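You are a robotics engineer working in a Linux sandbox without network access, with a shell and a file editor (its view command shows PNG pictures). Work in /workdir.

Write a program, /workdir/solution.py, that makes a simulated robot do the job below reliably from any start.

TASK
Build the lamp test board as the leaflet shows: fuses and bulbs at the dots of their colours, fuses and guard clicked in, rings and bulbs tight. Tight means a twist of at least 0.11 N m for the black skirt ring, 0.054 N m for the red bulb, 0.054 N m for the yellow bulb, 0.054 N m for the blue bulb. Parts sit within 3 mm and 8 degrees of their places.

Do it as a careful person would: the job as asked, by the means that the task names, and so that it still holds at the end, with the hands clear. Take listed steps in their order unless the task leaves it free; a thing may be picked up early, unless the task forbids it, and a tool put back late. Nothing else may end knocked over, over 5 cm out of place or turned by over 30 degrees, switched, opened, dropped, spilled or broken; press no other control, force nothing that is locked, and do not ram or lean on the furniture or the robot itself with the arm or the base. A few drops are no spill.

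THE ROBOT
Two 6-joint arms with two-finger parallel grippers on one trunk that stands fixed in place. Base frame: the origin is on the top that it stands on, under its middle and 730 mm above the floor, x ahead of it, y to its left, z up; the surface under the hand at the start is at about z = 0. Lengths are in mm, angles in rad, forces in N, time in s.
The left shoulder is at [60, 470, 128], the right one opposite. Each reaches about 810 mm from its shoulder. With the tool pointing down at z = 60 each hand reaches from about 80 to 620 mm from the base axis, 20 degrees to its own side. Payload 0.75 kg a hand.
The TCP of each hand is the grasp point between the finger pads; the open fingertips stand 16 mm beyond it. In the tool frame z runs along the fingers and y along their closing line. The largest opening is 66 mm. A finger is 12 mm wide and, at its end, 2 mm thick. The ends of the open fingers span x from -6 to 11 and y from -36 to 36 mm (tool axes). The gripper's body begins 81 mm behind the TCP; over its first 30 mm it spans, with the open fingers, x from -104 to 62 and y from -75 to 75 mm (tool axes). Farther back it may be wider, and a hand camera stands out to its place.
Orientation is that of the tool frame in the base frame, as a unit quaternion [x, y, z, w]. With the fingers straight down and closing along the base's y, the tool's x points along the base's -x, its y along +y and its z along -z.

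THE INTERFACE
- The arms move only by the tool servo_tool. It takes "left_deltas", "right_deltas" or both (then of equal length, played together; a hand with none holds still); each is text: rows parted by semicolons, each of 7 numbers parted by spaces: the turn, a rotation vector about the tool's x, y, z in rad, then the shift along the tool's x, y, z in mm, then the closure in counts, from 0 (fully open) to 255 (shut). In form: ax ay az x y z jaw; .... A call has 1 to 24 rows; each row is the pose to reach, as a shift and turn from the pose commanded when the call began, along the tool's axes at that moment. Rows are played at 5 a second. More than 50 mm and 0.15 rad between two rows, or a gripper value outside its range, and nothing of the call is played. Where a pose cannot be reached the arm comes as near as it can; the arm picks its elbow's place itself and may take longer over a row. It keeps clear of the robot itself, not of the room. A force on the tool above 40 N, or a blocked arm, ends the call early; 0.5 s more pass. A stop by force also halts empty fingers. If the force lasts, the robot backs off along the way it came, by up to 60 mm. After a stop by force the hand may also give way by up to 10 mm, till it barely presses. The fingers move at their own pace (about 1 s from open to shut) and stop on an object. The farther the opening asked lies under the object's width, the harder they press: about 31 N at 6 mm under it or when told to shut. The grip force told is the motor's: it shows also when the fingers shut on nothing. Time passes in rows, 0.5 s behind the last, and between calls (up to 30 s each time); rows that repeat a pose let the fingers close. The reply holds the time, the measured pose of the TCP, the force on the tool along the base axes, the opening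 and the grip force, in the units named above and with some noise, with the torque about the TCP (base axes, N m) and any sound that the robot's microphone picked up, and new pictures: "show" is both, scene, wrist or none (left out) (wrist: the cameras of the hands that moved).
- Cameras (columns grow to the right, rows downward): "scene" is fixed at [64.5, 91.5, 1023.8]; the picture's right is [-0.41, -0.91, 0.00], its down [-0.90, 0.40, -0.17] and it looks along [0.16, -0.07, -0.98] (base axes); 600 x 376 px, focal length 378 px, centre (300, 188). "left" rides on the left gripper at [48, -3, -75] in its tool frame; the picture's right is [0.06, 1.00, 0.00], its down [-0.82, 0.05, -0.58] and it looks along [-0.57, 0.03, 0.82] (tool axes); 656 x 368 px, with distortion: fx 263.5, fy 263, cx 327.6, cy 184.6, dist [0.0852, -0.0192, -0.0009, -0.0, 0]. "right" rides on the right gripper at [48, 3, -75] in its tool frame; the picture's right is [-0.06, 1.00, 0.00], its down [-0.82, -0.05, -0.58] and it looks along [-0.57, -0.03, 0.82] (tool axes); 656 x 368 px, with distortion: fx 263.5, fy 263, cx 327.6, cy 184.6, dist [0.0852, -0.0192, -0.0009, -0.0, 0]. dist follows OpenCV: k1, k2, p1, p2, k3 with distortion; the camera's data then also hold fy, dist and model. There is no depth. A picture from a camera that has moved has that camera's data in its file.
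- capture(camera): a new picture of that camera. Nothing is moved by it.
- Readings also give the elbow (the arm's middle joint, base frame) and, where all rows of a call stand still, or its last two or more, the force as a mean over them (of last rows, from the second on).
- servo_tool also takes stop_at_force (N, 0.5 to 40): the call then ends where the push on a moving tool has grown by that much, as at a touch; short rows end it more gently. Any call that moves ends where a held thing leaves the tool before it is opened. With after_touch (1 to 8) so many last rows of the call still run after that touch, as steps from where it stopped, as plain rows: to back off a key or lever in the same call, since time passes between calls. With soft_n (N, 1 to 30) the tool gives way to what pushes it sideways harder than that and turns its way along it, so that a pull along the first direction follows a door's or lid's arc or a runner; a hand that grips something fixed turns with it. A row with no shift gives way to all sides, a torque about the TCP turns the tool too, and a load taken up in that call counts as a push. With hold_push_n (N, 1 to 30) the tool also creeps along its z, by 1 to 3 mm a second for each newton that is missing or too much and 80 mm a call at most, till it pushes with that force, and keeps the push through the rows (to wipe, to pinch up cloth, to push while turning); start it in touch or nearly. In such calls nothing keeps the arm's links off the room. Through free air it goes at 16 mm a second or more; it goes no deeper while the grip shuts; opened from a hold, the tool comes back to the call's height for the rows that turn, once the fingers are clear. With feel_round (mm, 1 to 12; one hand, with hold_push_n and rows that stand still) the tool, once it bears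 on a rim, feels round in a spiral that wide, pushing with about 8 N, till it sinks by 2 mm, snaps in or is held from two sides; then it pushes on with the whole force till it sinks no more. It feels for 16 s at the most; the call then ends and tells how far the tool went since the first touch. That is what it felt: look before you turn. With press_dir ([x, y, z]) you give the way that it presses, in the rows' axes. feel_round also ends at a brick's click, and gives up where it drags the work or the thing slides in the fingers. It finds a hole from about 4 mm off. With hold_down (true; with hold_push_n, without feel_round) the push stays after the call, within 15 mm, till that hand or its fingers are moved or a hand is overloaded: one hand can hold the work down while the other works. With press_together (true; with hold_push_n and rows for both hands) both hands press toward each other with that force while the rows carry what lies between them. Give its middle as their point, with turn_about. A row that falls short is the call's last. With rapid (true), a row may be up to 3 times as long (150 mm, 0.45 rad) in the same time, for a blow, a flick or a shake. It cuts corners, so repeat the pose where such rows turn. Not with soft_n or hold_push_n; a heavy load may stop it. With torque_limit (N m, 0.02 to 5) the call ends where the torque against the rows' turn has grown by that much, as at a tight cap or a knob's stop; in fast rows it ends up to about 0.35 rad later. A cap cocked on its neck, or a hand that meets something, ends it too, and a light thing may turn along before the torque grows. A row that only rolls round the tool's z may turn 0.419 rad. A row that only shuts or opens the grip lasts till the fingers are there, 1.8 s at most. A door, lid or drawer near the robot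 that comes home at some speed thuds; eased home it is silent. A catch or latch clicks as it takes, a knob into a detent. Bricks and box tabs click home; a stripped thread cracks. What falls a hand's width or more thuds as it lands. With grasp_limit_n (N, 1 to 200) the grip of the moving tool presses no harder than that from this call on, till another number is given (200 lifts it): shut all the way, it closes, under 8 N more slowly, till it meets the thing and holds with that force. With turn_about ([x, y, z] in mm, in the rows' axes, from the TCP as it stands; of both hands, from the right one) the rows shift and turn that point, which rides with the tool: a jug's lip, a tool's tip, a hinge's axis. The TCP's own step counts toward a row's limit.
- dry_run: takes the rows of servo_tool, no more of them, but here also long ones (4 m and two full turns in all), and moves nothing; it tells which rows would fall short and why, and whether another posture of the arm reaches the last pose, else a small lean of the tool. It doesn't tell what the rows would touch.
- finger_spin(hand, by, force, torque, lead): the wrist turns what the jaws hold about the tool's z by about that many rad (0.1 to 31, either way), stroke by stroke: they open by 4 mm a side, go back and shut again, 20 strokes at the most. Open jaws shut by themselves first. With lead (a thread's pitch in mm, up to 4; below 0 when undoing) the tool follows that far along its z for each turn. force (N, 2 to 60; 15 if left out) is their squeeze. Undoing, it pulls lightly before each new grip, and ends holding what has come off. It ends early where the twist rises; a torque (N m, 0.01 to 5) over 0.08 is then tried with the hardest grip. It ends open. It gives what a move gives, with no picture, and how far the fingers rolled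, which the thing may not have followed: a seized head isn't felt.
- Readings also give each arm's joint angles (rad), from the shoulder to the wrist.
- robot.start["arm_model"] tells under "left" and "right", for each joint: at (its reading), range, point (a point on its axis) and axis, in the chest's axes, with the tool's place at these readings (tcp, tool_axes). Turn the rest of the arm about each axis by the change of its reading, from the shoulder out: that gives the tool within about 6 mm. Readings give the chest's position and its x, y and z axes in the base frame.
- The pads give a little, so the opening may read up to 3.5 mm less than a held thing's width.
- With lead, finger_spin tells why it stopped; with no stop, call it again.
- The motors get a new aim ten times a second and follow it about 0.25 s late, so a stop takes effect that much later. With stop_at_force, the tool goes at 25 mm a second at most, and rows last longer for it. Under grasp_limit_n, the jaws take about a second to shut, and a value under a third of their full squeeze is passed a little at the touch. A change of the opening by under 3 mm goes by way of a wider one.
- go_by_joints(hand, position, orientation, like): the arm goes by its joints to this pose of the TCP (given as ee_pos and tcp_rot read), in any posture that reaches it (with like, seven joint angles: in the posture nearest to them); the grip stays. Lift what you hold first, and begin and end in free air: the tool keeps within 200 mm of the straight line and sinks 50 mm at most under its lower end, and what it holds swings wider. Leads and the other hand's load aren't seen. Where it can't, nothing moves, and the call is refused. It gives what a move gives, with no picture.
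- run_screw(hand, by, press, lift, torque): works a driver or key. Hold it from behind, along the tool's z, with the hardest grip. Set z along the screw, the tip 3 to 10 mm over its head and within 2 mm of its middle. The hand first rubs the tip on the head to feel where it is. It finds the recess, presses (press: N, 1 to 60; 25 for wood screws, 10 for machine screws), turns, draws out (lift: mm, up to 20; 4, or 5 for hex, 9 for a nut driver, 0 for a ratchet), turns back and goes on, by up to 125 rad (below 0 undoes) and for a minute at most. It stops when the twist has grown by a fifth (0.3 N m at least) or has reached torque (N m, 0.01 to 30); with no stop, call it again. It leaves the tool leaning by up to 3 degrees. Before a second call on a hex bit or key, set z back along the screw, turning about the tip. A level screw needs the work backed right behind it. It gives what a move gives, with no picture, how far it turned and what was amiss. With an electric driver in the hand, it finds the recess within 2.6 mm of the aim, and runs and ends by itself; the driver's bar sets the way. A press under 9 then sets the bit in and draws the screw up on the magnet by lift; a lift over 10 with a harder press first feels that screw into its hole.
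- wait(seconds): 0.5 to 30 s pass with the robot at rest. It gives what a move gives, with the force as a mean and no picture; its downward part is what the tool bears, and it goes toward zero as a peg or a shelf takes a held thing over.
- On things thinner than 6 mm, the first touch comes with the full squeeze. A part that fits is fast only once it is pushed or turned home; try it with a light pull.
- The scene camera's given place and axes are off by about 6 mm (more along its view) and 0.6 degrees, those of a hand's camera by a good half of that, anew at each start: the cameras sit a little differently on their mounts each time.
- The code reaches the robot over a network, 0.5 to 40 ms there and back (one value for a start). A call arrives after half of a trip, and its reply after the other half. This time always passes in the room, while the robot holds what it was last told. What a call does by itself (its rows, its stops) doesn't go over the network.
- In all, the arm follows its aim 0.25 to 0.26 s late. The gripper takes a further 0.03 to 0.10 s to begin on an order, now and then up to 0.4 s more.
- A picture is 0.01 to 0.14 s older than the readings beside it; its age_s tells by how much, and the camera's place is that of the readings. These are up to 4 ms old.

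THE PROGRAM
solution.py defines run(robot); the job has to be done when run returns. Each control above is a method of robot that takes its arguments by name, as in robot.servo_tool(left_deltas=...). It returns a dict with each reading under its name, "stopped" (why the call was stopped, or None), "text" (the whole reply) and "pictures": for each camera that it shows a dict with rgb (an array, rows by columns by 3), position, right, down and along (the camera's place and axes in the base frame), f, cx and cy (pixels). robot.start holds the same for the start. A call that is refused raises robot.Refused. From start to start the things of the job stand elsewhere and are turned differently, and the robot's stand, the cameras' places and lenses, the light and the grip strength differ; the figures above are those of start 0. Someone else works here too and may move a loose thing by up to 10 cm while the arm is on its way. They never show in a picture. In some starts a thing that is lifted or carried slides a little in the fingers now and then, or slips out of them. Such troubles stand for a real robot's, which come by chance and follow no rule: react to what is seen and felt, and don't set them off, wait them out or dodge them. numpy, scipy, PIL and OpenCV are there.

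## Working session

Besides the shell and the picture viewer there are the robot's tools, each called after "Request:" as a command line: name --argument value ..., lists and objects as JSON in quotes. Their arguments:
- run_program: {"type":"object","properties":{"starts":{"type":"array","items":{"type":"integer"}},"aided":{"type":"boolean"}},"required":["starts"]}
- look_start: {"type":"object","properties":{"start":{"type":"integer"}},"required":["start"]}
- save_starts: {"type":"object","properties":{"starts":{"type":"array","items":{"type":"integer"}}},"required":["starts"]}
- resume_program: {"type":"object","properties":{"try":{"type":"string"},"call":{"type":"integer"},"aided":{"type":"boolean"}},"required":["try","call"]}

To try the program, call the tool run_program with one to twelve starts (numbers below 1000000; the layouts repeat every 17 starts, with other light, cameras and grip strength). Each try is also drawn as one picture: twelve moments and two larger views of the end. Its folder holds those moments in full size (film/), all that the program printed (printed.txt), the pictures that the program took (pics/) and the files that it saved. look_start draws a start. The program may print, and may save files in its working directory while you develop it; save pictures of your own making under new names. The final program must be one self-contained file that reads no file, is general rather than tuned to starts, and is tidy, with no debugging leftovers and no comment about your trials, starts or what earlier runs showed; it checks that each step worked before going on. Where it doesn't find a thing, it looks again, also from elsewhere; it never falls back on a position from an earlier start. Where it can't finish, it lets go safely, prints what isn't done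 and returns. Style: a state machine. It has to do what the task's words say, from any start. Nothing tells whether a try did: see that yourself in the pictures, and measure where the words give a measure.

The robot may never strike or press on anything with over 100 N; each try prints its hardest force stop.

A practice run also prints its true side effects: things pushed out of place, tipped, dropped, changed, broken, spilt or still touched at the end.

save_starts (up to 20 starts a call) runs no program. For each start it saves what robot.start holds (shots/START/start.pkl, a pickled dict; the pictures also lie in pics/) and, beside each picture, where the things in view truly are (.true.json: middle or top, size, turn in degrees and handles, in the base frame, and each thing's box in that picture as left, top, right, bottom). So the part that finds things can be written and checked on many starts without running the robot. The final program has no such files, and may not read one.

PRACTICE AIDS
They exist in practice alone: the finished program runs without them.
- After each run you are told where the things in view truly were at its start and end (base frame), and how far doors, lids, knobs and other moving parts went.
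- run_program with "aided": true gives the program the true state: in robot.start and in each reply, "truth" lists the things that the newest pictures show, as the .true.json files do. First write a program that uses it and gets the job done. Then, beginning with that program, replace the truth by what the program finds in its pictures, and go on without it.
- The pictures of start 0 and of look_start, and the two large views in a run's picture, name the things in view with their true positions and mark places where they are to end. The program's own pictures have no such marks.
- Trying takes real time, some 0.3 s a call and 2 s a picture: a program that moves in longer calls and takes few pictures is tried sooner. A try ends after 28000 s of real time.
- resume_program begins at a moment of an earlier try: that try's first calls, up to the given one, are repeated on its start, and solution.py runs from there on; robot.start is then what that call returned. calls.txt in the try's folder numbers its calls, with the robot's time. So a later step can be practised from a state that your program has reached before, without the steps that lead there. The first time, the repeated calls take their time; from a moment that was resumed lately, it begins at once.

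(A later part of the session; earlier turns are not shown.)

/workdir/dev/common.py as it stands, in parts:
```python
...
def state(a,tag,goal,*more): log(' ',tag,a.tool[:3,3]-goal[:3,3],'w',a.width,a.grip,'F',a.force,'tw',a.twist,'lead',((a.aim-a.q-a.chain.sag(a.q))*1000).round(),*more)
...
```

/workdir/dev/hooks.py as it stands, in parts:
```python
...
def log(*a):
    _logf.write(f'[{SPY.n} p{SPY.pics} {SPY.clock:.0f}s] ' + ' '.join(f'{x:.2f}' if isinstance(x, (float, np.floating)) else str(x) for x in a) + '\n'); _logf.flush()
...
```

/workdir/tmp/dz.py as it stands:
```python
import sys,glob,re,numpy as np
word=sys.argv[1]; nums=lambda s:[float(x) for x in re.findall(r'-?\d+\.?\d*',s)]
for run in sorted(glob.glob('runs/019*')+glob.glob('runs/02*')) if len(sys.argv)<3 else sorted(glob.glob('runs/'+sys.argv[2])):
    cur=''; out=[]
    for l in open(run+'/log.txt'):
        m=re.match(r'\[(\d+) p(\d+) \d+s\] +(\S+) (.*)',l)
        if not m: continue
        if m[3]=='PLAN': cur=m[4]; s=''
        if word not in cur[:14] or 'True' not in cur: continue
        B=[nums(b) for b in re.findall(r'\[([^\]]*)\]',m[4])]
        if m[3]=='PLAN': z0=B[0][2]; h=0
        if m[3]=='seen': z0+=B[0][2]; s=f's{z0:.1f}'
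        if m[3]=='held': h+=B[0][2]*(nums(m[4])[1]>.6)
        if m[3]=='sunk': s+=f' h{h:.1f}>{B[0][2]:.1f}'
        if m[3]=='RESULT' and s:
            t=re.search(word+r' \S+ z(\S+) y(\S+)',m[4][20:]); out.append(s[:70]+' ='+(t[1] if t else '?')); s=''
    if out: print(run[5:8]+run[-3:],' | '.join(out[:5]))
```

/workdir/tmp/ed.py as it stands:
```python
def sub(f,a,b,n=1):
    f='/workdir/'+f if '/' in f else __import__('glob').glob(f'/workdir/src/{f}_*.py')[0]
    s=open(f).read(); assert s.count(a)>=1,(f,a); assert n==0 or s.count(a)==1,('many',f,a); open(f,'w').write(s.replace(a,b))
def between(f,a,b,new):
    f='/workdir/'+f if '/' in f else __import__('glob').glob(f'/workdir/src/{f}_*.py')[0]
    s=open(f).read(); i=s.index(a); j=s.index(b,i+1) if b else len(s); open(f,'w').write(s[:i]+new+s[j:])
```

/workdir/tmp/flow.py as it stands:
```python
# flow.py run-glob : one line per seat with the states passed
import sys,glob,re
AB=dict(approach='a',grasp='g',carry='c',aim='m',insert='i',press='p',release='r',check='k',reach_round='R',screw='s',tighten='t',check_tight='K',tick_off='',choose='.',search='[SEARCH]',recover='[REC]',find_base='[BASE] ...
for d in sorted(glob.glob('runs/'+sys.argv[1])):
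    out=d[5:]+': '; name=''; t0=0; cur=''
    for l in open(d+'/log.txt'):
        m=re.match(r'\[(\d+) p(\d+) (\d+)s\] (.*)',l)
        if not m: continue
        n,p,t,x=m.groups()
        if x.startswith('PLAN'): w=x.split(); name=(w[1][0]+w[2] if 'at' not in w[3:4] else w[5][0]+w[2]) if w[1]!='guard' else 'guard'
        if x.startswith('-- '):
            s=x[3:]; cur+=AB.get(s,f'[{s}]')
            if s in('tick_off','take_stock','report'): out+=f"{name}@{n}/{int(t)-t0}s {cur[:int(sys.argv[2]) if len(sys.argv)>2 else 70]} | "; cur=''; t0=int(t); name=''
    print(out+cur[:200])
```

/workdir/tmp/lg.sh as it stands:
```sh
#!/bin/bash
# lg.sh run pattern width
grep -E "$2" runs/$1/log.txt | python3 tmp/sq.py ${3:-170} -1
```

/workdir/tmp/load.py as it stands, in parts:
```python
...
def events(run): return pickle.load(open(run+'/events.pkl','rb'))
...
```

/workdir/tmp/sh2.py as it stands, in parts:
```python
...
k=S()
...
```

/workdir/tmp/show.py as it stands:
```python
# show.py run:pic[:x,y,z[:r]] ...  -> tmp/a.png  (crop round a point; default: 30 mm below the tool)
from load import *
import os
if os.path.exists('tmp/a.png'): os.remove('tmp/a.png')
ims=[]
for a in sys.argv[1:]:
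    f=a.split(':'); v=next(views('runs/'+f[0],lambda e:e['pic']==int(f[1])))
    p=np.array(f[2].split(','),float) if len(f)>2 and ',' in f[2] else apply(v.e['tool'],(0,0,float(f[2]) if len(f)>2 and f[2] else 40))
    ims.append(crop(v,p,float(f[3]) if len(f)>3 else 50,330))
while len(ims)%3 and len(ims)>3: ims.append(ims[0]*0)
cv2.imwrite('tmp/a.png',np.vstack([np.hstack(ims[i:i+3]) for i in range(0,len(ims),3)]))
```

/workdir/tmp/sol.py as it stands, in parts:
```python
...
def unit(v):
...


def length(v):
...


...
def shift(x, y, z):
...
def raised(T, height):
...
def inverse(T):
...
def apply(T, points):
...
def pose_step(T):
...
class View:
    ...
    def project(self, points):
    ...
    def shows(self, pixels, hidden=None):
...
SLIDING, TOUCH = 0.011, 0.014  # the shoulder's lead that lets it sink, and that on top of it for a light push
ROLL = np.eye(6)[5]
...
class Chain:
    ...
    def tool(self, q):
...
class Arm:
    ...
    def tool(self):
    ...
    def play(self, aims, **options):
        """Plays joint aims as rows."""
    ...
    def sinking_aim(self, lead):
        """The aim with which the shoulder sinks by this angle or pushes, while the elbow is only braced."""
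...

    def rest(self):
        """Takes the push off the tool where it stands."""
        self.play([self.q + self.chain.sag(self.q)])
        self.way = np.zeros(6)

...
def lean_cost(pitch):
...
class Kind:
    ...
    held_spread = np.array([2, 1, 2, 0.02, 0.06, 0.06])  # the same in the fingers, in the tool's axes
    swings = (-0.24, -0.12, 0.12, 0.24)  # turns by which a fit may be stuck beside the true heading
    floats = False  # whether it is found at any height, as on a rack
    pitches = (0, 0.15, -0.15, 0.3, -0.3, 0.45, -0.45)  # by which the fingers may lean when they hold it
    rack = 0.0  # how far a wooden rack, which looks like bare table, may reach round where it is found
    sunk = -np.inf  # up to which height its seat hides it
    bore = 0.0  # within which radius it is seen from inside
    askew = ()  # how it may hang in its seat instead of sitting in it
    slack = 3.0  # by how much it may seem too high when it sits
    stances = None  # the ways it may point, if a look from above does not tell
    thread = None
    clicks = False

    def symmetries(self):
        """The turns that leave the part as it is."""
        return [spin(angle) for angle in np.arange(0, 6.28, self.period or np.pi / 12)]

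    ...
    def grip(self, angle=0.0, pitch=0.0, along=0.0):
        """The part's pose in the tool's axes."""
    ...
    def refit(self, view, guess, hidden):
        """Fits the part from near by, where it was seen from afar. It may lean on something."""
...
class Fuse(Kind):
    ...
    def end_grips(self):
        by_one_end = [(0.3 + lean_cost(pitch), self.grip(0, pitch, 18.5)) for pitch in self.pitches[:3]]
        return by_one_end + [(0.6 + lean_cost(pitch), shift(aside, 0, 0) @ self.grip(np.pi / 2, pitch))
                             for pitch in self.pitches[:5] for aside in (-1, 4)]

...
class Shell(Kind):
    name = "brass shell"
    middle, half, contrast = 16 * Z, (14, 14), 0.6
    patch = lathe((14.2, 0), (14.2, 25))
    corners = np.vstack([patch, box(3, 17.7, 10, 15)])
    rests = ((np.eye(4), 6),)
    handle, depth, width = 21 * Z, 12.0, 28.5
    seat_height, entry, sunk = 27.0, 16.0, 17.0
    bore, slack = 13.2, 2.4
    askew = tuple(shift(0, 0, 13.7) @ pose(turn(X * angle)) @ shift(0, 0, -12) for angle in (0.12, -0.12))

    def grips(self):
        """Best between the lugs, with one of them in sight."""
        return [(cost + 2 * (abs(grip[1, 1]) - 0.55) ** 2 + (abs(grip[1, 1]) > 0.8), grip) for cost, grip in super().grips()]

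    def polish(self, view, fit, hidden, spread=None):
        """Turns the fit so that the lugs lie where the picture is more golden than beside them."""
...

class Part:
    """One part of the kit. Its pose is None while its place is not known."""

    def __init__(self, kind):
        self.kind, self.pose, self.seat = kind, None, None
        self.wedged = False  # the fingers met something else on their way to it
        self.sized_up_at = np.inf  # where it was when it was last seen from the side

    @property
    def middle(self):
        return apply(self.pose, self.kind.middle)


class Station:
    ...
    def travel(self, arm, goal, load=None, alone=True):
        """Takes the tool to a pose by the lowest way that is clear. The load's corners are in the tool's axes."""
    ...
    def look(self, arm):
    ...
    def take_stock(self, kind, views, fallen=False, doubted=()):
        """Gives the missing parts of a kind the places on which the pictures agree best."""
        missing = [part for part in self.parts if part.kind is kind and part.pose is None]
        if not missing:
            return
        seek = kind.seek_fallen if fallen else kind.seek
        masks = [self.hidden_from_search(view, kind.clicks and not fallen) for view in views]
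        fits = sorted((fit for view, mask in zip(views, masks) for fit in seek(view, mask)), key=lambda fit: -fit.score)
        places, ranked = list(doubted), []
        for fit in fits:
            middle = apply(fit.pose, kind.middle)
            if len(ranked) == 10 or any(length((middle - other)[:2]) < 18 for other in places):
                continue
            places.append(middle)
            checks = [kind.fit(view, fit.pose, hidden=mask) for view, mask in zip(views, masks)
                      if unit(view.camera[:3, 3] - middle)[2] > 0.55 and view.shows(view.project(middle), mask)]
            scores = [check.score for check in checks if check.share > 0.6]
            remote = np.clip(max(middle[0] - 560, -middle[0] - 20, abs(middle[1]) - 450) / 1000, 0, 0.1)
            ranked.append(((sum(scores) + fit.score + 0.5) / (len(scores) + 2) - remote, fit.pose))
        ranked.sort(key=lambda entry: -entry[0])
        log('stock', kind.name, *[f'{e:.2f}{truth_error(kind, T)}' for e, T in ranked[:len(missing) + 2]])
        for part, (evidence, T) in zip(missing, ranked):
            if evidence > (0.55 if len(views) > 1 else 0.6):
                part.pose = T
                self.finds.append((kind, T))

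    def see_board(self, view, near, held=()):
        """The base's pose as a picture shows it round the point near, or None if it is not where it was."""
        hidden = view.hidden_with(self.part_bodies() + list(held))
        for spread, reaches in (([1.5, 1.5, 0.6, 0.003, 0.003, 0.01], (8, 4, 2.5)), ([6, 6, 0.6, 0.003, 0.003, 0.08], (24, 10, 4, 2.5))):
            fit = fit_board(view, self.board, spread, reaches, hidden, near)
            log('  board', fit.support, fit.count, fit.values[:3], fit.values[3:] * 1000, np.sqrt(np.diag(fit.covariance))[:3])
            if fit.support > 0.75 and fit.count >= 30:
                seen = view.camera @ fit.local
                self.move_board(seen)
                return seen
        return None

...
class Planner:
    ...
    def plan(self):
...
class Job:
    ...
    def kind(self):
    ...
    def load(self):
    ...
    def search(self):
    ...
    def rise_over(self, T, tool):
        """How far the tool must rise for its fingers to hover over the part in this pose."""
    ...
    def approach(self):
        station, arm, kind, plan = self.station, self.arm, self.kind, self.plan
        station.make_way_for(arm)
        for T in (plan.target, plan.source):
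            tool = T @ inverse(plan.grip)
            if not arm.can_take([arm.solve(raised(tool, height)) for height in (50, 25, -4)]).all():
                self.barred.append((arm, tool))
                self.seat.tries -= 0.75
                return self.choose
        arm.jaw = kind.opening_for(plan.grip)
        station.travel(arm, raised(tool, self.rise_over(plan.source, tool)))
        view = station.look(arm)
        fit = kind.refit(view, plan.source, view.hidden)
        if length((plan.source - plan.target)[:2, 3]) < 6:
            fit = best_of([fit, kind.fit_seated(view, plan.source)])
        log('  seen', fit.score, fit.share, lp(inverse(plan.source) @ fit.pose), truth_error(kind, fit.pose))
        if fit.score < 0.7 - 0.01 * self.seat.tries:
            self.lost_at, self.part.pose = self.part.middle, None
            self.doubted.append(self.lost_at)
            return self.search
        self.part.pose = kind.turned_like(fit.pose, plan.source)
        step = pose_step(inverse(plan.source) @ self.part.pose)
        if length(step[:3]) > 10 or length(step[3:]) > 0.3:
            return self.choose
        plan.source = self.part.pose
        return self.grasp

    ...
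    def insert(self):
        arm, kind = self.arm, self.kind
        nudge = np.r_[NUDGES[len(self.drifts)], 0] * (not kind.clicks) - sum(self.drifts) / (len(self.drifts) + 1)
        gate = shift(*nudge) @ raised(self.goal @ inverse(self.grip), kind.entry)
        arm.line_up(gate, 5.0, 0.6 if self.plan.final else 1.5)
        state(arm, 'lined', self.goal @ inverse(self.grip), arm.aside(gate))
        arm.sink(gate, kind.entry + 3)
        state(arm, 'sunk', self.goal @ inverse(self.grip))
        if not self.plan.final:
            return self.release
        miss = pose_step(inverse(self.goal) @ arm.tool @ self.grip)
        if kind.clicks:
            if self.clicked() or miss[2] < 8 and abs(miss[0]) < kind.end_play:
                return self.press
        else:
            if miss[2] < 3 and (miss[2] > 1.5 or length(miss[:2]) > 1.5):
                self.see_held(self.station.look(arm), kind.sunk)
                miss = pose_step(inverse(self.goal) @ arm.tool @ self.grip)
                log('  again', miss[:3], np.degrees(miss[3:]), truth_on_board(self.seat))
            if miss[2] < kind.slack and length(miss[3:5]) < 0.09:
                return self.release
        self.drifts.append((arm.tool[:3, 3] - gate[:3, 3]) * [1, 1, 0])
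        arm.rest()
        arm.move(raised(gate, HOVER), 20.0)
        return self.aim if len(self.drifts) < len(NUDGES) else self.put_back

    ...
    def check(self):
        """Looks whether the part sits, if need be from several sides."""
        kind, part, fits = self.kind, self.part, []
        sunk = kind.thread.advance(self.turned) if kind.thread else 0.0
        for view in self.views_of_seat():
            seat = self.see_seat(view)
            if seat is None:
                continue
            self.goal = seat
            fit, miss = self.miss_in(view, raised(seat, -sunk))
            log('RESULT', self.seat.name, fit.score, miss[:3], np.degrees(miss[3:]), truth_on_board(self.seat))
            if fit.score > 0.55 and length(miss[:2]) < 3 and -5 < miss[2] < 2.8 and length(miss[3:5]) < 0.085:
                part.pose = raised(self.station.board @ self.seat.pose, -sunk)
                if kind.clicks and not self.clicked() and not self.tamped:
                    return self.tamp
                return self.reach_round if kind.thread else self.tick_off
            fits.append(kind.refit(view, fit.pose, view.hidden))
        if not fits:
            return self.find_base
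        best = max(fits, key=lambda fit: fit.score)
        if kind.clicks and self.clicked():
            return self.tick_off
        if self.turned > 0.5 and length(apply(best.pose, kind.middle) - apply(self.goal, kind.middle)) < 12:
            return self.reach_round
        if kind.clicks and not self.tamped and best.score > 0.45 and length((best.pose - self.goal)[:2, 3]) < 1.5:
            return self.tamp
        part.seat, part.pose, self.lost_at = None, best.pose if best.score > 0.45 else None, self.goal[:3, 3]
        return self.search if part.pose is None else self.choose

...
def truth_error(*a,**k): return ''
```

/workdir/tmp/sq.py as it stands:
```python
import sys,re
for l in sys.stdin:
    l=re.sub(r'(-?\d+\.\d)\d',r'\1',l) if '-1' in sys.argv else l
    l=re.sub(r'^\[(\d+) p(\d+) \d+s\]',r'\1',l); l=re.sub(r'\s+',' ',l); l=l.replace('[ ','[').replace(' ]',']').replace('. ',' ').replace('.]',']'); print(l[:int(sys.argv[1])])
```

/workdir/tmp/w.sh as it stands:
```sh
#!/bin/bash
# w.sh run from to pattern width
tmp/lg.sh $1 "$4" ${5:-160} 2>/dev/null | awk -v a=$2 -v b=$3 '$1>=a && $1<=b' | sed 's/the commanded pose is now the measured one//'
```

```bash
cd /workdir && python3 tmp/dz.py shell '024*' | cut -c1-200; for r in runs/024*; do echo -n "${r: -2} "; grep TIGHT $r/log.txt | awk '{printf "%s:%s(%s) ", $6, $11, $12}'; echo; done; grep -h "  > " runs/024*/log.txt | sed -E 's/^\[[^]]*\] +> //; s/[0-9]+/N/g' | sort | uniq -c | cut -c1-200
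```

```text
024t68 s1.0 h0.2>0.1 =27-52 | s-0.3 h0.6>0.1 =27-52 | s-0.4 h0.1>-0.8 =27-52
024t69 s-0.8 h0.4>-1.1 =27-52 | s-2.5 h-0.6>-0.8 =27-52 | s-2.7 h-0.5>-1.0 =27-52
024t70 s2.5 h1.2>-0.7 =27-52 | s-1.4 h-1.3>0.6 =27-52 | s0.3 h0.5>0.7 =27-52
024t71 s-0.9 h-1.0>2.3 =26-57 | s30.6 h0.9>-0.2 =27-52 | s-0.7 h-0.6>-0.1 =27-52 | s-1.4 h-0.7>1.6 =27-52
024t72 s-0.9 h-1.5>-1.1 =27-52 | s-1.1 h-1.4>0.4 =27-52 | s1.2 h0.2>0.6 =27-52
024t73 s-0.5 h-0.5>1.5 h-0.1>-1.2 =27-52 | s-0.7 h-1.2>0.4 =27-52 | s-0.1 h0.2>-1.1 =27-52
024t74 s0.2 h-0.2>0.6 =27-52 | s-0.1 h1.4>0.7 =27-52 | s0.9 h0.1>-0.1 =27-52
024t76 s-0.4 h-0.6>-1.0 =27-52 | s0.4 h0.9>-0.4 =27-52 | s2.7 h1.3>0.5 =26-56 | s29.7 h1.4>-1.5 =27-52
024t77 s0.4 h0.7>-0.0 =27-52 | s-1.4 h-0.5>-0.2 =27-52 | s-0.9 h-0.9>0.7 =27-52
024t80 s4.6 h1.8>-1.3 =27-52 | s0.6 h-1.2>0.3 =27-52 | s-4.3 h-1.5>1.6 =27-56 | s28.6 h-0.1>1.6 =27-56 | s28.8 h0.1>1.8 h0.3>1.2 =26-56
024t82 s0.2 h-1.0>-1.3 =27-52 | s-0.3 h-0.2>-0.3 =27-52 | s-0.2 h-0.2>0.1 =27-52
68 ring:1272(0.82) ring:1273(0.82) ring:1294(0.87) bulb:954(1.00) bulb:976(1.00) bulb:958(1.00) 
69 ring:1285(0.90) ring:1305(0.83) ring:1293(0.81) bulb:961(0.99) bulb:988(1.00) bulb:960(0.81) 
70 ring:1273(0.78) ring:1294(0.78) ring:1275(0.80) bulb:960(1.00) bulb:958(1.00) bulb:965(0.92) 
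71 ring:1276(0.62) ring:1277(0.89) ring:1303(0.90) bulb:984(1.00) bulb:974(1.00) bulb:973(0.97) 
72 ring:1277(0.77) ring:1278(0.72) ring:1271(0.69) bulb:977(1.00) bulb:966(1.00) bulb:983(0.89) 
73 ring:1284(0.71) ring:1299(0.74) ring:1304(0.82) bulb:955(1.00) bulb:970(1.00) bulb:963(0.94) 
74 ring:1273(0.80) ring:1298(0.77) ring:1285(0.72) bulb:961(0.89) bulb:951(1.00) bulb:955(1.00) 
76 ring:1295(0.65) ring:1270(0.67) ring:1299(0.72) bulb:975(1.00) bulb:982(1.00) bulb:957(0.88) 
77 ring:1286(0.78) ring:1272(0.82) ring:1278(0.81) bulb:974(1.00) bulb:955(1.00) bulb:952(1.00) 
80 ring:1272(0.75) ring:1270(0.76) ring:1295(0.71) bulb:956(0.78) bulb:956(1.00) bulb:956(1.00) 
82 ring:1304(0.71) ring:1296(0.85) ring:1274(0.81) bulb:964(1.00) bulb:960(1.00) bulb:967(1.00) 
     44 servo_tool heard: snap
     80 servo_tool stopped in row N (left hand): the torque grew by the amount asked; the commanded pose is now the measured one
     52 servo_tool stopped in row N (right hand): the torque grew by the amount asked; the commanded pose is now the measured one
```

```bash
cd /workdir && tmp/w.sh 024_start80 330 540 'PLAN b|seen|held|sunk|again|RESULT' 135 | sed -E 's/ w [0-9.]+ .*//; s/ handle.*//; s/ base .*//' | head -64
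```

```text
333 RESULT brass shell at the red dot 0.9 [-0.8 -0.3 -0.2] [0.4 0.1 0]
333 PLAN brass shell at the yellow dot 1.3 right True [166.4 -250.8 -0.6 0 -0.4 -5.9] [231 99.2 27 -0 -0 -129.4] [-4.2 0 32.1 -62.7 151
337 seen 0.9 1.0 [-0.4 -0.8 1.2 -0.3 0.2 2.7] (4,-1,0;-0) 
345 held 0.9 0.9 0 [0.5 -0.2 -1.1] [-0.0 0.8 0.5]
360 sunk [-0.0 0.0 0.3]
364 RESULT brass shell at the yellow dot 0.8 [1.4 0.3 1.0] [0.0 0.8 0.0]
364 PLAN brass shell at the blue dot 1.5 right False [442 -219.9 -0.8 -0.3 0.4 -28.6] [136 -72 0 0 0 0] [2 0 33 90 -155.9 -0] 
368 seen 0.9 1.0 [-2 -2.6 3.3 0.1 -0.2 1.8] (3,-1,2;-1) 
379 held 0.8 0.8 0 [0.2 0.0 0.7] [-0.2 -0.9 -0.2]
388 sunk [0.3 0.0 -0.8]
391 PLAN brass shell at the blue dot 0.3 left True [136.2 -72.5 -0.8 0.2 2 179.7] [290.9 173.1 27 -0 -0 -129.5] [2 0 33 90 -155.9 -0] 
397 seen 0.8 1.0 [-0.8 -1.1 -3.5 -0.5 -1.9 -179.8] (6,-1,-5;-0) 
405 held 0.9 0.9 0 [0.9 1.6 -1.4] [0.2 -0.1 -0.7]
419 sunk [0.3 -1.5 1.5]
420 held 0.7 0.7 0 [-1.2 -0.0 1.6] [0.0 0.6 0.0]
420 again [0.9 1.0 0.0] [-2.3 1.2 -0.3]
424 RESULT brass shell at the blue dot 0.9 [0.1 0.5 0.5] [6.5 -0.5 -0.6]
426 RESULT brass shell at the blue dot 0.9 [0.4 1.7 2.3] [7.2 -0.6 -0.7]
429 RESULT brass shell at the blue dot 0.9 [0.5 1.2 1.3] [6.2 0.3 0.4]
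431 RESULT brass shell at the blue dot 0.8 [0.3 -0.8 3.1] [0.8 0.3 0.0]
431 PLAN brass shell at the blue dot 0.0 left True [289.8 175.1 28.9 -2.9 7.6 -128.9] [290.8 174.3 27 -0 -0 -129.5] [2 0 33 90 -155.9 -
435 seen 0.9 1.0 [-0.1 0.1 -0.3 0.2 -0.2 0.2] (5,-1,0;0) 
443 held 0.8 0.8 0 [-0.1 1.1 -0.0] [0.3 -0.0 0.5]
455 sunk [1.2 -1.7 1.5]
456 held 0.7 0.7 0 [-1.0 -0.0 1.3] [0.2 0.1 0.0]
456 again [0.6 1.5 0.2] [-2.7 0.8 -0.5]
460 RESULT brass shell at the blue dot 0.9 [-0.1 -0.0 0.1] [6.7 -0.2 -0.3]
462 RESULT brass shell at the blue dot 0.8 [0.2 1.2 2.1] [7.3 -0.4 -0.5]
465 RESULT brass shell at the blue dot 0.9 [0.3 0.6 1.3] [6.1 0.6 0.7]
467 RESULT brass shell at the blue dot 0.9 [0.1 1.2 4.2] [6.7 0.5 0.6]
467 PLAN brass shell at the blue dot 0.0 left True [290.2 174.6 28.4 -3.3 7.7 -128.9] [290.8 174.2 27 -0 -0 -129.5] [2 0 33 90 -155.9 -
471 seen 0.9 1.0 [0 0.1 0.4 0.6 -0.3 0.3] (5,-1,0;0) 
478 held 0.8 0.8 0 [0.2 0.0 0.0] [0.1 0.0 -0.2]
487 sunk [0.8 -1.3 1.8]
488 held 0.8 0.8 0 [-0.0 -0.1 0.0] [0.1 4.1 -0.0]
488 again [-0.1 -0.6 1.9] [-5.6 2.4 0.0]
491 held 0.8 0.8 0 [-0.1 0.0 0.1] [0.0 0.2 0.3]
500 sunk [1.5 -1.4 1.2]
504 RESULT brass shell at the blue dot 1.0 [-0.0 0.1 0.2] [7.0 -1.1 -1.3]
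506 RESULT brass shell at the blue dot 0.9 [0.4 1.6 2.2] [7.2 -1.2 -1.4]
509 RESULT brass shell at the blue dot 0.9 [0.5 1.3 1.3] [6.2 -0.2 -0.2]
511 RESULT brass shell at the blue dot 0.9 [0.4 1.7 3.9] [6.7 -0.2 -0.2]
511 PLAN brass shell at the blue dot 0.0 left True [289.4 174.8 30.8 -2.4 9 -128] [290.6 174 27 -0 -0 -129.5] [2 0 33 90 -155.9 -0] 
515 seen 0.9 1.0 [-0.5 0.3 -2.4 0.9 -0.4 0.2] (5,-1,-0;-0) 
522 held 0.8 0.8 0 [0.0 0.3 -0.6] [0.5 -0.0 -0.2]
533 sunk [0.7 -0.6 -0.0]
537 RESULT brass shell at the blue dot 0.9 [-0.0 -1.2 -0.7] [-0.2 -0.0 0]
537 PLAN black ring at the red dot 0.0 right True [280.5 -255.6 1.6 -0 -0.3 43.4] [169.7 27.6 33 0 0 80.7] [0.5 0 28 0 180 0] 
```

```bash
cd /workdir && tmp/w.sh 024_start68 40 180 'PLAN|seen|closed|grasp \[|stock red f' 150 | sed -E 's/ F \[.*//; s/ handle.*//; s/ base .*//' | head -24;  tmp/w.sh 024_start69 470 510 'rolled|-- s|  >' 150 | sed -E 's/ F \[.*\] by/ by/'; rm -f tmp/a.png; python3 tmp/show.py 024_start68:27:367,-224,9:45 024_start68:38:348,-224,9:45 024_start68:39:348,-224,9:45
```

```text
57 stock red fuse 0.8(-1,4,-1;2) 0.4(none at [666 -569 8]) 0.4(none at [348 -481 9]) 
57 PLAN red fuse 0.0 right True [366.3 -220.2 7.8 0 -0.1 20.3] [190.3 3 31 0 0 96.8] [2 0 12 0 180 0] 
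62 seen 0.9 1.0 [-2.4 0 0.8 -0 -0.1 -0.9] (-3,3,-0;1) 
65 grasp [-0.2 -0.2 -0.4] w 26.9 0.0
66 closed [-0.6 0.2 -0.2] w 12.7 30.1
68 PLAN yellow fuse 0.0 right True [365.2 -113.5 14.9 -0.1 0.1 91.9] [196.2 -46.7 31 0 0 96.8] [2 0 12 0 180 0] 
72 seen 0.0 1.0 [-0.6 -1.1 0 -0 -0 1.4] (-4,2,1;1) 
74 PLAN blue fuse 0.0 right True [370 -163.9 12.1 -0.3 0.3 92] [202.1 -96.3 31 0 0 96.8] [2 0 12 0 180 0] 
78 seen 0.9 0.6 [2.3 21 0.5 -0.1 -0.4 18.1] (-3,2,-1;1) 
78 PLAN blue fuse 0.0 right True [348.9 -162.3 12.6 -0 0 110] [202.1 -96.3 31 0 0 96.8] [2 0 12 0 180 0] 
82 seen 0.9 1.0 [-0.6 -0.3 1.1 -0 -0.2 -0.2] (-3,1,-0;1) 
85 grasp [1.5 1.5 -1.9] w 26.9 0.0
86 closed [1.2 0.8 -1.8] w 8.6 30.0
108 PLAN yellow fuse 0.1 right True [332.8 -114.8 15.2 -0 0 112] [192.9 -50.3 31 0 0 96.6] [2 0 12 0 180 0] 
112 seen 0.9 1.0 [-0.6 0.2 -1 -0 -0.3 -2.5] (-3,2,0;1) 
116 grasp [0.2 -0.4 0.1] w 26.6 0.1
117 closed [0.9 -0.2 0.0] w 8.6 30.3
134 PLAN red fuse 1.5 right False [364 -221 8.6 0 -0.3 19.4] [136 -192 5.1 0 0 60] [20.5 0 12 0 180 0] 
138 seen 0.9 1.0 [0.9 2.3 0.3 0 0.2 0.7] (-3,2,-0;1) 
141 grasp [-1.8 0.9 -0.5] w 26.6 0.0
142 closed [-0.8 1.4 -0.1] w 12.7 29.8
144 PLAN red fuse 1.7 right False [364.1 -218.6 8.9 0 0 -159.9] [136 -192 5.1 0 0 60] [20.5 0 12 0 180 0] 
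149 seen 0.9 1.0 [-1.8 -4.1 0 -0.2 0 178.8] (-2,3,-0;1) 
152 grasp [0.0 -0.4 -0.8] w 27.4 0.1
475 rolled [1.3 0.3 -3.6] w 41.9 16.1 by 5.2 turned 1039 tw -145 False 
477 -- screw 
484 rolled [-0.1 0.6 -1.8] w 42.3 15.9 by 1.7 turned 1215 tw -190 False 
485 rolled [-2.9 2.6 -4.0] w 41.9 15.9 by 0.8 turned 1295 tw -227 False 
486 rolled [-2.4 2.4 -4.0] w 41.9 15.8 by -0.0 turned 1293 tw 61 False 
486 -- start_over 
494 -- screw 
500 > servo_tool stopped in row 3 (left hand): the torque grew by the amount asked;  
500 rolled [0.0 -0.7 -1.4] w 41.9 19.4 by 0.8 turned 1298 tw 113 True 
501 rolled [0.1 -0.7 -1.4] w 41.9 19.0 by -0.0 turned 1294 tw 166 False 
502 > servo_tool stopped in row 4 (left hand): the torque grew by the amount asked;  
502 rolled [0.4 -0.4 -1.4] w 42.0 19.9 by 0.2 turned 1300 tw 38 True 
503 rolled [0.1 -0.7 -1.3] w 42.1 19.6 by 0.0 turned 1305 tw -528 False 
504 rolled [0.1 -0.7 -1.3] w 42.1 20.2 by -0.0 turned 1305 tw -268 False 
```

View /workdir/tmp/a.png

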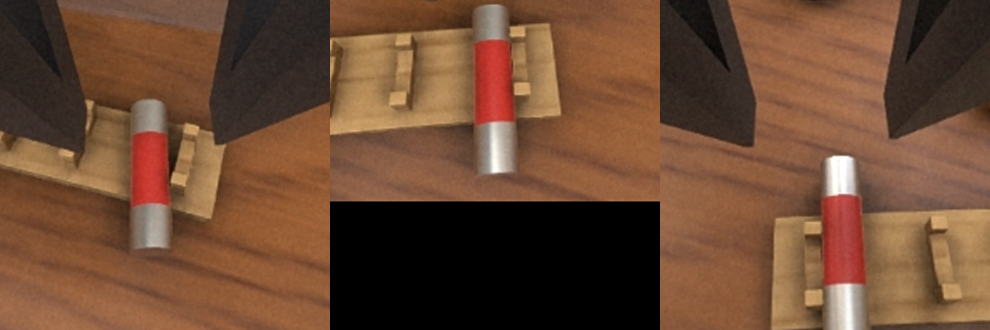

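```bash
cd /workdir && cat > tmp/tg.py <<'E'
import sys,glob,re
for run in sorted(glob.glob('runs/'+sys.argv[1])):
    L=open(run+'/log.txt').read().split('\n'); D={}; out=''
    for i,l in enumerate(L):
        if 'TIGHT' in l:
            c=re.search(r'(\w+) dot',l)[1]; y={k:int(v) for k,v in re.findall(r'\| (\w+) \S+ z\S+ y(-?\d+)',l)}
            R=[x for x in L[i-14:i] if 'rolled' in x][-2:]; tw=[re.search(r'tw (-?\d+) (T|F)',x)[1]+'/'+re.search(r'(-?\d+)\.\] by',x)[1] for x in R]
            D.setdefault(c,[]).append((y,tw))
    for c,v in D.items():
        if len(v)==2: out+=' | '+' '.join(f"{k[0]}{(v[1][0][k]-v[0][0][k]+90)%180-90:+d}" for k in('foot','shell','ring') if k in v[0][0] and k in v[1][0])+' '+v[0][1][1]+' '+' '.join(v[1][1])
    print(run[-2:],out)
E
python3 tmp/tg.py '024*'
```

```text
68  | f+1 s-1 r+1 -233/5 -269/12 90/-3 | f+0 s-1 r+0 149/3 -419/24 109/-3 | f+1 s-4 r+0 -108/-8 -545/-20 79/6
69  | f+1 r+0 21/-3 -207/-4 56/6 | f+1 s-3 r+1 -268/-5 -417/-27 147/2 | f+0 s-3 r+1 54/5 -429/-19 99/7
70  | f+0 s-1 r+0 -105/-1 -332/22 163/-3 | f+0 s-5 r+0 -217/13 -548/18 90/-15 | f+0 s-3 r+0 -84/-10 -467/-18 127/5
71  | f+0 s-3 r+0 -102/0 -432/24 102/1 | f+1 s-2 r+0 -288/-11 -402/-14 101/7 | f+1 s-5 r+1 -346/-4 -518/-25 133/4
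72  | f+0 s-4 r+0 -341/6 -438/13 120/-3 | f+0 s-2 r+0 -97/-11 -493/-17 121/5 | f+0 s-3 r+0 -294/-7 -430/-16 67/9
73  | f+0 s-4 r+0 -112/8 -491/20 117/-8 | f+0 s-2 r+0 -136/-8 -367/-21 122/2 | f+0 s-3 r+0 -264/-12 -467/-23 117/8
74  | f+0 s-1 r+0 -118/8 -337/16 135/-4 | f+0 s+0 r+0 66/-3 -332/-13 86/3 | f+0 s-1 r+1 -119/1 -96/-3 142/6
76  | f+0 s-2 r+0 -42/8 -459/19 98/-3 | f-1 s-2 r+0 123/-2 -467/17 98/-7 | f+0 s-1 r-1 -278/2 -466/21 70/-6
77  | f+0 s-1 r+0 -70/7 -364/16 112/-7 | f+0 s-2 r+0 -249/-6 -390/-21 130/3 | f+0 s-3 r+0 -253/-10 -429/-24 61/1
80  | f+1 s-3 r+0 -206/-11 -395/-17 120/4 | f+0 s-3 r+0 -296/-11 -423/-19 175/7 | f+0 s-2 r+0 -207/-16 -538/-20 82/5
82  | f+0 s-3 r+0 -271/10 -508/21 112/-8 | f+0 s-2 r+1 -135/-4 -468/-20 105/6 | f+0 s-4 r-1 91/3 -332/-21 138/6
```

```bash
cd /workdir && cat > tmp/tg.py <<'E'
import sys,glob,re
for run in sorted(glob.glob('runs/'+sys.argv[1])):
    out=''; y0=None
    for l in open(run+'/log.txt'):
        if 'PLAN' in l: y0=None
        if 'TIGHT' in l or 'RESULT' in l:
            y={k:int(v) for k,v in re.findall(r'\| (\w+) \S+ z\S+ y(-?\d+)',l)}
            if 'RESULT' in l: y0=y0 or y; continue
            a,b=('bulb','shell') if 'bulb at' in l else ('ring','foot')
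            try: out+=f" {a[0]}{(y[a]-y[b]-y0[a]+y0[b]+90)%360-90:+d}"+(f"(s{(y['shell']-y['foot']+90)%180-90})" if a=='bulb' else '')
            except KeyError: out+=' ?'
    print(run[-2:],out)
E
python3 tmp/tg.py '024*'; python3 - <<'E'
import sys; sys.path.insert(0,'/workdir/tmp')
import pickle,glob
for r in sorted(glob.glob('/workdir/runs/02[14]*')+glob.glob('/workdir/runs/019*')):
    try: E=pickle.load(open(r+'/events.pkl','rb'))
    except: continue
    for n in ('fuse rest','bulb r'):
        T=[t for e in E for t in e.get('truth') or [] if n in t['name']]
        if T and (abs(T[-1]['yaw']-T[0]['yaw'])>2 or abs(T[-1]['centre'][0]-T[0]['centre'][0])>3): print(r[-11:],n,T[0]['centre'],T[0]['yaw'],T[-1]['centre'],T[-1]['yaw'],T[0]['size'])
E
```

```text
68  r+0 r+1 r+1 b+180(s-2) b+180(s-5) b+180(s-2)
69  r+1 r+1 r-1 b+179(s-3) b+180(s-3) ?
70  r+0 r-1 r+0 b+180(s-2) b+180(s-3) b+180(s-4)
71  r+0 r+1 r-1 b+180(s-3) b+180(s-4) b+180(s-2)
72  r+0 r-1 r+1 b+180(s-2) b+180(s-3) b+180(s-2)
73  r+1 r+0 r+0 b+180(s-3) b+181(s-3) b+180(s-3)
74  r-1 r+0 r+0 b+180(s-1) b+179(s-1) b+180(s-2)
76  r+1 r+0 r+0 b+179(s-2) b+179(s-2) b+180(s-2)
77  r+0 r+0 r+0 b+180(s-2) b+180(s-2) b+180(s-3)
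80  r+0 r+1 r+1 b+180(s-3) b+181(s-3) b+179(s-2)
82  r+1 r-1 r+1 b+180(s-2) b+180(s-2) b+180(s-3)
024_start68 fuse rest [371.0, -166.0, 7.0] -88.0 [352.0, -162.0, 7.0] -72.0 [150.0, 24.0, 13.0]
```

```bash
cd /workdir && for r in 68 69 71 72 73 74 77 80; do grep -B3 -A1 -- "-- search" runs/024_start$r/log.txt | grep -E "PLAN|seen|stock" | python3 tmp/sq.py 130 -1 | sed "s/^/$r /" | sed -E 's/(PLAN.*\]) \[.*\] \[.*/\1/'; done; python3 tmp/flow.py '024*' | cut -c1-260 | head -14
```

```text
68 68 PLAN yellow fuse 0.0 right True [365.2 -113.5 14.9 -0.1 0.1 91.9]
68 72 seen 0.0 1.0 [-0.6 -1.1 0 -0 -0 1.4] (-4,2,1;1) 
68 74 stock yellow fuse 0.7(-3,2,1;4) 0.5(none at [550 116 19]) 0.5(none at [538 102 28]) 
68 273 PLAN cream foot at the yellow dot 0.4 left True [185.7 199.1 -0 -0.2 -0.3 -80.6]
68 278 seen 0.0 1.0 [2 2.1 0.1 0 -0 2.3] (-6,-2,0;3) 
68 280 stock cream foot 0.7(-8,2,-1;1) 0.5(none at [494 -164 1]) 
69 274 PLAN brass shell at the red dot 0.0 left True [107.1 13.8 -0.2 0.6 -0.2 119.1]
69 278 seen 0.0 1.0 [-1.3 2.6 0.2 -0 -0 -85.6] (-4,-3,-1;-87) 
69 280 stock brass shell 0.7(-4,2,-0;1) 
71 126 PLAN red fuse 1.5 right False [424.5 -323.7 2.9 0.1 -0.1 87.8]
71 130 seen 0.5 0.7 [8.7 7.5 1.9 -0.2 0.1 -87.1] (none at [417 -315 5]) 
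71 132 stock red fuse 0.6(-2,6,-4;2) 0.5(none at [791 -360 6]) 
72 199 PLAN cream foot at the yellow dot 0.0 left True [355.2 261.4 0.6 -0.2 0.2 -76.2]
72 203 seen 0.0 1.0 [-3.5 -0.3 -0.1 -0 0 0.1] (1,-2,0;-0) 
72 205 stock cream foot 0.7(3,-4,1;-1) 0.4(none at [695 -87 2]) 
73 366 PLAN black ring at the blue dot 0.0 right True [236.3 -214 0.4 0.3 0 60.1]
73 371 seen 0.0 1.0 [-3.1 1.1 -0 0 0 0.1] (-0,-1,-0;0) 
73 373 stock black ring 
74 292 PLAN brass shell at the blue dot 1.4 right False [53.6 -216.2 0.2 0.2 0.8 18.2]
74 296 seen 0.0 1.0 [-1.1 1.6 0.7 -0 0 16.5] (-2,2,0;16) 
74 298 stock brass shell 0.7(0,1,-0;2) 
77 110 PLAN red fuse 1.9 right False [397.1 -342.5 11.8 0.5 -10.5 -175.5]
77 116 seen 0.4 1.0 [-5.3 -2.4 -3.5 0 -0.5 -4.3] (none at [402 -340 8]) 
77 119 stock red fuse 0.6(none at [423 -329 3]) 0.5(none at [790 -358 8]) 
77 119 PLAN red fuse 1.8 right False [423.4 -329 2.6 0.1 0.1 -92.7]
77 123 seen 0.5 1.0 [2.7 -5.3 15.6 0.4 -0 -178.1] (none at [418 -331 18]) 
77 125 stock red fuse 0.7(-3,1,-3;0) 0.5(none at [598 -400 27]) 
77 422 PLAN black ring at the yellow dot 1.0 right True [330.4 -155.3 0.3 0 0.1 45]
77 426 seen 0.0 1.0 [0.1 -0.1 -0.1 0 -0 -0.1] (-4,-2,-0;0) 
77 428 stock black ring 0.7(-4,-2,0;0) 
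80 296 PLAN brass shell at the red dot 0.1 right True [528.4 -254.7 0.7 0 0.2 -16.9]
80 301 seen 0.0 1.0 [-1.2 2.2 0.1 -0 0.1 -43.4] (7,-0,0;-38) 
80 303 stock brass shell 0.6(5,-1,2;-4) 0.5(none at [439 -145 -0]) 
024_start68: @57/111s [survey][take_stock] | bfuse@108/94s [tow_base].ag[REC][go_on].a[SEARCH].a.agcmimiprk | yfuse@134/28s .agcmiprk | rfuse@188/71s .ag[REC][go_on].agcmir.agcmiprk | guard@223/45s .agcmiprk | rfoot@248/31s .agcmirk | bfoot@273/34s .agcmirk | 
024_start69: @57/110s [survey][take_stock] | yfuse@79/55s [tow_base].agcmiprk | bfuse@107/35s .agcmiprk | rfuse@164/70s .agcmir.agcmimiprk | guard@191/35s .agcmiprk | rfoot@218/31s .agcmirk | yfoot@242/30s .agcmirk | bfoot@274/37s .agcmimirk | rshell@307/40s .
024_start70: @57/110s [survey][take_stock] | yfuse@90/70s [tow_base].agcmiprk | bfuse@114/26s .agcmiprk | rfuse@150/38s .agcmiprk | guard@180/32s .agcmiprk | rfoot@205/35s .agcmirk | yfoot@235/42s .agcmirk | bfoot@281/65s .agcmir.agcmirk | bshell@305/28s .agcm
024_start71: @57/112s [survey][take_stock] | yfuse@95/72s [tow_base].agcmiprk | bfuse@126/39s .agcmiprk | rfuse@184/84s .a[SEARCH].agcmir.agcmiprk | guard@213/36s .agcmiprk | rfoot@244/38s .agcmirk | yfoot@267/27s .agcmirk | bfoot@293/31s .agcmirk | rshell@353
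024_start72: @57/111s [survey][take_stock] | yfuse@84/60s [tow_base].agcmiprk | bfuse@116/40s .agcmiprk | rfuse@146/35s .agcmiprk | guard@177/38s .agcmiprk | rfoot@199/30s .agcmirk | yfoot@228/35s .a[SEARCH].agcmirk | bfoot@252/29s .agcmirk | rshell@280/33s .a
024_start73: @57/110s [survey][take_stock] | bfuse@83/63s [tow_base].agcmiprk | yfuse@109/29s .agcmiprk | rfuse@134/28s .agcmiprk | guard@167/39s .agcmiprk | rfoot@192/31s .agcmirk | yfoot@219/33s .agcmirk | bfoot@264/60s .agcmir.agcmirk | rshell@303/47s .agcm
024_start74: @58/113s [survey][take_stock] | rfuse@87/66s [tow_base].agcmiprk | bfuse@111/34s .agcmiprk | yfuse@135/28s .agcmiprk | guard@160/30s .agcmiprk | bfoot@190/37s .agcmimirk | rfoot@216/33s .agcmirk | yfoot@240/28s .agcmirk | rshell@266/34s .agcmirk |
024_start76: @58/111s [survey][take_stock] | rfuse@84/65s [tow_base].agcmiprk | bfuse@108/26s .agcmiprk | yfuse@137/32s .agcmiprk | guard@164/28s .agcmiprk | bfoot@189/31s .agcmirk | rfoot@212/32s .agcmirk | yfoot@267/71s .agcmir.a.agcmirk | rshell@295/33s .ag
024_start77: @57/112s [survey][take_stock] | bfuse@80/60s [tow_base].agcmiprk | yfuse@110/39s .agcmiprk | rfuse@166/79s .a[SEARCH].a[SEARCH].agcmimimiprk | guard@197/37s .agcmiprk | yfoot@224/35s .agcmirk | rfoot@253/34s .agcmirk | bfoot@284/37s .agcmimirk | r
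024_start80: @57/110s [survey][take_stock] | rfuse@84/63s [tow_base].a.agcmiprk | yfuse@113/33s .agcmiprk | bfuse@195/85s .agcmimimimimimimiprk | guard@224/34s .agcmiprk | bfoot@247/29s .agcmirk | yfoot@270/28s .agcmirk | rfoot@296/32s .agcmirk | rshell@333/50
024_start82: @57/111s [survey][take_stock] | yfuse@83/58s [tow_base].agcmiprk | bfuse@107/33s .agcmiprk | rfuse@144/40s .agcmimiprk | guard@170/31s .agcmiprk | yfoot@192/28s .agcmirk | rfoot@219/30s .agcmirk | bfoot@248/35s .agcmirk | rshell@276/32s .agcmirk |
```

```bash
cd /workdir && for r in runs/024*; do grep -m1 "stock red fuse" $r/log.txt | python3 tmp/sq.py 150 -1 | sed "s/^/${r: -2} /"; done; tmp/w.sh 024_start80 113 195 'PLAN|held|lined|sunk|seen' 150 | sed -E 's/ w [0-9.]+ .*\] \[/ [/; s/ w [0-9.]+ .*//' | head -26; cat tmp/show.py
```

```text
68 57 stock red fuse 0.8(-1,4,-1;2) 0.4(none at [666 -569 8]) 0.4(none at [348 -481 9]) 
69 57 stock red fuse 0.7(-4,3,-1;1) 0.6(none at [402 -337 12]) 0.5(none at [423 -327 16]) 
70 57 stock red fuse 0.7(-8,3,3;-1) 0.6(none at [458 -10 9]) 0.5(none at [564 124 9]) 
71 57 stock red fuse 0.5(none at [424 -324 3]) 0.5(none at [403 -326 12]) 0.5(none at [374 -675 13]) 
72 57 stock red fuse 0.7(-1,-4,2;-1) 0.5(none at [398 -335 17]) 0.5(none at [617 -397 13]) 
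73 57 stock red fuse 0.8(2,-2,-1;-1) 0.5(none at [374 -716 8]) 0.5(none at [426 -380 11]) 
74 58 stock red fuse 0.8(-2,0,2;3) 0.5(none at [562 121 23]) 0.5(none at [568 -450 1]) 
76 58 stock red fuse 0.8(-4,1,1;-1) 0.5(none at [560 100 22]) 0.4(none at [671 -590 -4]) 
77 57 stock red fuse 0.6(none at [397 -342 12]) 0.6(5,-0,-12;6) 0.5(none at [418 -334 17]) 
80 57 stock red fuse 0.8(13,-3,-10;-1) 0.5(none at [428 -379 12]) 0.5(none at [404 -384 25]) 
82 57 stock red fuse 0.8(-1,2,-2;-1) 0.4(none at [357 -325 -4]) 0.4(none at [321 -676 9]) 
113 PLAN blue fuse 1.4 right True [444.6 -85 13.2 -0.2 0.3 86.3] [313.1 98.6 31 6.4 3.1 51.1] [2 0 12 -0 -162.8 -0] 
117 seen 0.9 1.0 [-1.9 2.7 3.5 -0 -0.1 0.2] (5,-3,3;0) 
126 held 0.5 0.9 0 [0.7 -0.4 -0.2] [-0.0 0.5 -0.1] handle [2.0 -0.0 12.7] 
127 lined [0.5 0.7 10.6] [-0.2 -0.1 0] 
129 sunk [1.5 4.1 5.5]
132 held 0.6 0.9 0 [-0.0 0 0.1] [-0.0 -0.0 -0.1] handle [2.0 -0.0 12.8] 
135 lined [-0.4 -1.3 8.7] [-0.0 -0.3 -0] 
139 sunk [-0.7 -1.9 4.9]
142 held 0.5 0.9 0 [0.0 0.0 -0.0] [-0 0.0 -0.0] handle [2.0 -0 12.7] 
146 lined [0.0 -0.5 10.2] [-0.2 -0.3 0] 
148 sunk [-0.6 -1.0 5.4]
151 held 0.5 0.9 0 [0.0 0.0 -0.0] [-0 0.0 -0.0] handle [2.0 0.0 12.7] 
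154 lined [-0.4 -0.3 10.5] [0.3 -0.2 0] 
158 sunk [-0.6 -1.1 4.7]
161 held 0.4 0.9 0 [0.0 -0.0 -0.0] [-0 -0.0 -0.0] handle [2.0 0.0 12.6] 
165 lined [0.0 -0 16.8] [0.2 0.2 0] 
168 sunk [-0.6 -1.5 5.7]
171 held 0.6 0.9 0 [0.0 -0.0 -0.1] [-0 0.1 -0.0] handle [2.1 0.0 12.5] 
177 lined [0.6 -0.2 11.3] [-0.4 0.2 0] 
181 sunk [1.0 0.7 5.2]
184 held 0.5 0.9 0 [-0.0 0.0 -0.1] [-0.0 -1.2 -0.2] handle [2.1 0.0 12.4] 
185 lined [0.1 0.5 12.4] [-0.0 -0.5 -0] 
189 sunk [0.5 0.1 5.2]
195 PLAN guard 1.3 right True [494.3 -60.9 -1.5 -0.9 -0.5 86] [281.9 58.4 18.5 0 0 50.7] [6.1 0 21.4 -0 -162.8 -0] 
# show.py run:pic[:x,y,z[:r]] ...  -> tmp/a.png  (crop round a point; default: 30 mm below the tool)
from load import *
import os
if os.path.exists('tmp/a.png'): os.remove('tmp/a.png')
ims=[]
for a in sys.argv[1:]:
    f=a.split(':'); v=next(views('runs/'+f[0],lambda e:e['pic']==int(f[1])))
    p=np.array(f[2].split(','),float) if len(f)>2 and ',' in f[2] else apply(v.e['tool'],(0,0,float(f[2]) if len(f)>2 and f[2] else 40))
    ims.append(crop(v,p,float(f[3]) if len(f)>3 else 50,330))
while len(ims)%3 and len(ims)>3: ims.append(ims[0]*0)
cv2.imwrite('tmp/a.png',np.vstack([np.hstack(ims[i:i+3]) for i in range(0,len(ims),3)]))
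```

```bash
cd /workdir/tmp && cat > e33.py <<'E'
from ed import *
sub('c','''    def rest(self):
''','''    def wiggle(self, angle):
        """Rolls the tool to and fro under a light push."""
        for way in (angle, -angle):
            self.play([self.sinking_aim(TOUCH) + way * share * ROLL for share in (0.5, 1, 1, 0.5, 0)])

    def rest(self):
''')
sub('g','''    slack = 3.0  # by''','''    wiggle = 0.0  # by how much it is turned to and fro to make it drop in
    slack = 3.0  # by''')
sub('g','bore, slack = 13.2, 2.4','bore, wiggle, slack = 13.2, 0.08, 2.4')
sub('j','''        miss = pose_step(inverse(self.goal) @ arm.tool @ self.grip)
        if kind.clicks:
''','''        if kind.wiggle:
            arm.wiggle(kind.wiggle)
            #D state(arm, 'sunk', self.goal @ inverse(self.grip))
        miss = pose_step(inverse(self.goal) @ arm.tool @ self.grip)
        if kind.clicks:
''')
sub('j','self.drifts.append((arm.tool[:3, 3] - gate[:3, 3]) * [1, 1, 0])','self.drifts.append(np.clip(arm.tool[:3, 3] - gate[:3, 3], -1.2, 1.2) * [1, 1, 0])')
sub('j','''            fits.append(kind.refit(view, fit.pose, view.hidden))
''','''            if kind.askew and fit.score > 0.8 and length(miss[3:5]) > 0.085:
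                fits = [fit]
                break
            fits.append(kind.refit(view, fit.pose, view.hidden))
''')
sub('g','(0.3 + lean_cost(pitch), self.grip(0, pitch, 18.5))','(0.8 + lean_cost(pitch), self.grip(0, pitch, 18.5))')
sub('g','(0.6 + lean_cost(pitch), shift(aside','(0.4 + lean_cost(pitch) + abs(aside) / 10, shift(aside')
sub('g','for aside in (-1, 4)]','for aside in (0, -2, 4)]')
sub('h','''        self.wedged = False''','''        self.doubtful = False  # it was seen only faintly, so something taller may stand in its place
        self.wedged = False''')
sub('j','''        station.travel(arm, raised(tool, self.rise_over(plan.source, tool)))
        view = station.look(arm)
''','''        doubtful, self.part.doubtful = self.part.doubtful, False
        station.travel(arm, raised(tool, self.rise_over(plan.source, tool) + 50 * doubtful))
        view = station.look(arm)
''')
sub('j','if fit.score < 0.7 - 0.01 * self.seat.tries:','if fit.score < 0.7 - 0.01 * self.seat.tries - 0.05 * doubtful:')
sub('j','if length(step[:3]) > 10 or length(step[3:]) > 0.3:','if doubtful or length(step[:3]) > 10 or length(step[3:]) > 0.3:')
between('h','''        places, ranked = list(doubted), []''','''    def see_board''','''        places, ranked = list(doubted) * 3, []
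        for fit in fits:
            middle = apply(fit.pose, kind.middle)
            if len(ranked) < 20 and count_near(middle, places) < 1 + 2 * kind.floats:
                places.append(middle)
                ranked.append((evidence_for(kind, fit, views, masks), middle, fit.pose))
        places = []
        for evidence, middle, T in sorted(ranked, key=lambda entry: -entry[0]):
            #D if not count_near(middle, places) and evidence > 0.48: log('stock', kind.name, evidence, truth_error(kind, T))
            if missing and evidence > (0.55 if len(views) > 1 else 0.6) and not count_near(middle, places):
                part = missing.pop()
                part.pose, part.doubtful = T, evidence < 0.68
                places.append(middle)
                self.finds.append((kind, T))

''')
sub('h','''class Part:
''','''def count_near(place, others):
    return sum(length((place - other)[:2]) < 18 for other in others)


def evidence_for(kind, fit, views, masks):
    """How well all pictures that show its place bear out a fit. Places far from the kit count less."""
    middle = apply(fit.pose, kind.middle)
    checks = [kind.fit(view, fit.pose, hidden=mask) for view, mask in zip(views, masks)
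              if unit(view.camera[:3, 3] - middle)[2] > 0.55 and view.shows(view.project(middle), mask)]
    scores = [check.score for check in checks if check.share > 0.6]
    remote = np.clip(max(middle[0] - 560, -middle[0] - 20, abs(middle[1]) - 450) / 1000, 0, 0.1)
    return (sum(scores) + fit.score + 0.5) / (len(scores) + 2) - remote


class Part:
''')
E
python3 e33.py; cd ..; (python3 -u tmp/stock.py 'red fuse' '024_start[68]*' > /tmp/o1 2>&1 &) ; time python3 -u tmp/stock.py 'red fuse' '024_start7[0127]' > /tmp/o2; cat /tmp/o1 /tmp/o2 | awk '{if($1!=p)printf "\n%s: ",$1; p=$1; printf "%.2f%s%s%s | ",$5,$6,$7,$8}'
```

```text
68: 0.84 | 
69: 0.80 | 0.58X[401.-333.] | 0.54X[423.-327.] | 0.48X[624.-386.] | 
80: 0.83 | 0.56X[428.-379.] | 0.55X[404.-384.] | 0.48X[406.-373.] | 0.48X[378.-717.] | 
82: 0.80 | 
70: 0.79 | 0.52X[564.124.] | 
71: 0.73 | 0.59X[424.-324.] | 0.56X[403.-326.] | 0.52X[399.-334.] | 0.50X[374.-675.] | 0.49X[621.-392.] | 
72: 0.80 | 0.53X[395.-330.] | 0.53X[427.-337.] | 0.53X[398.-335.] | 0.51X[369.-669.] | 0.50X[617.-397.] | 0.49X[369.-683.] | 
77: 0.84 | 0.64X[397.-343.] | 0.55X[418.-334.] | 0.54X[393.-331.] | 0.50X[367.-681.] | 0.48X[618.-394.] | 
real	0m41.192s
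user	0m40.239s
sys	0m0.419s
```

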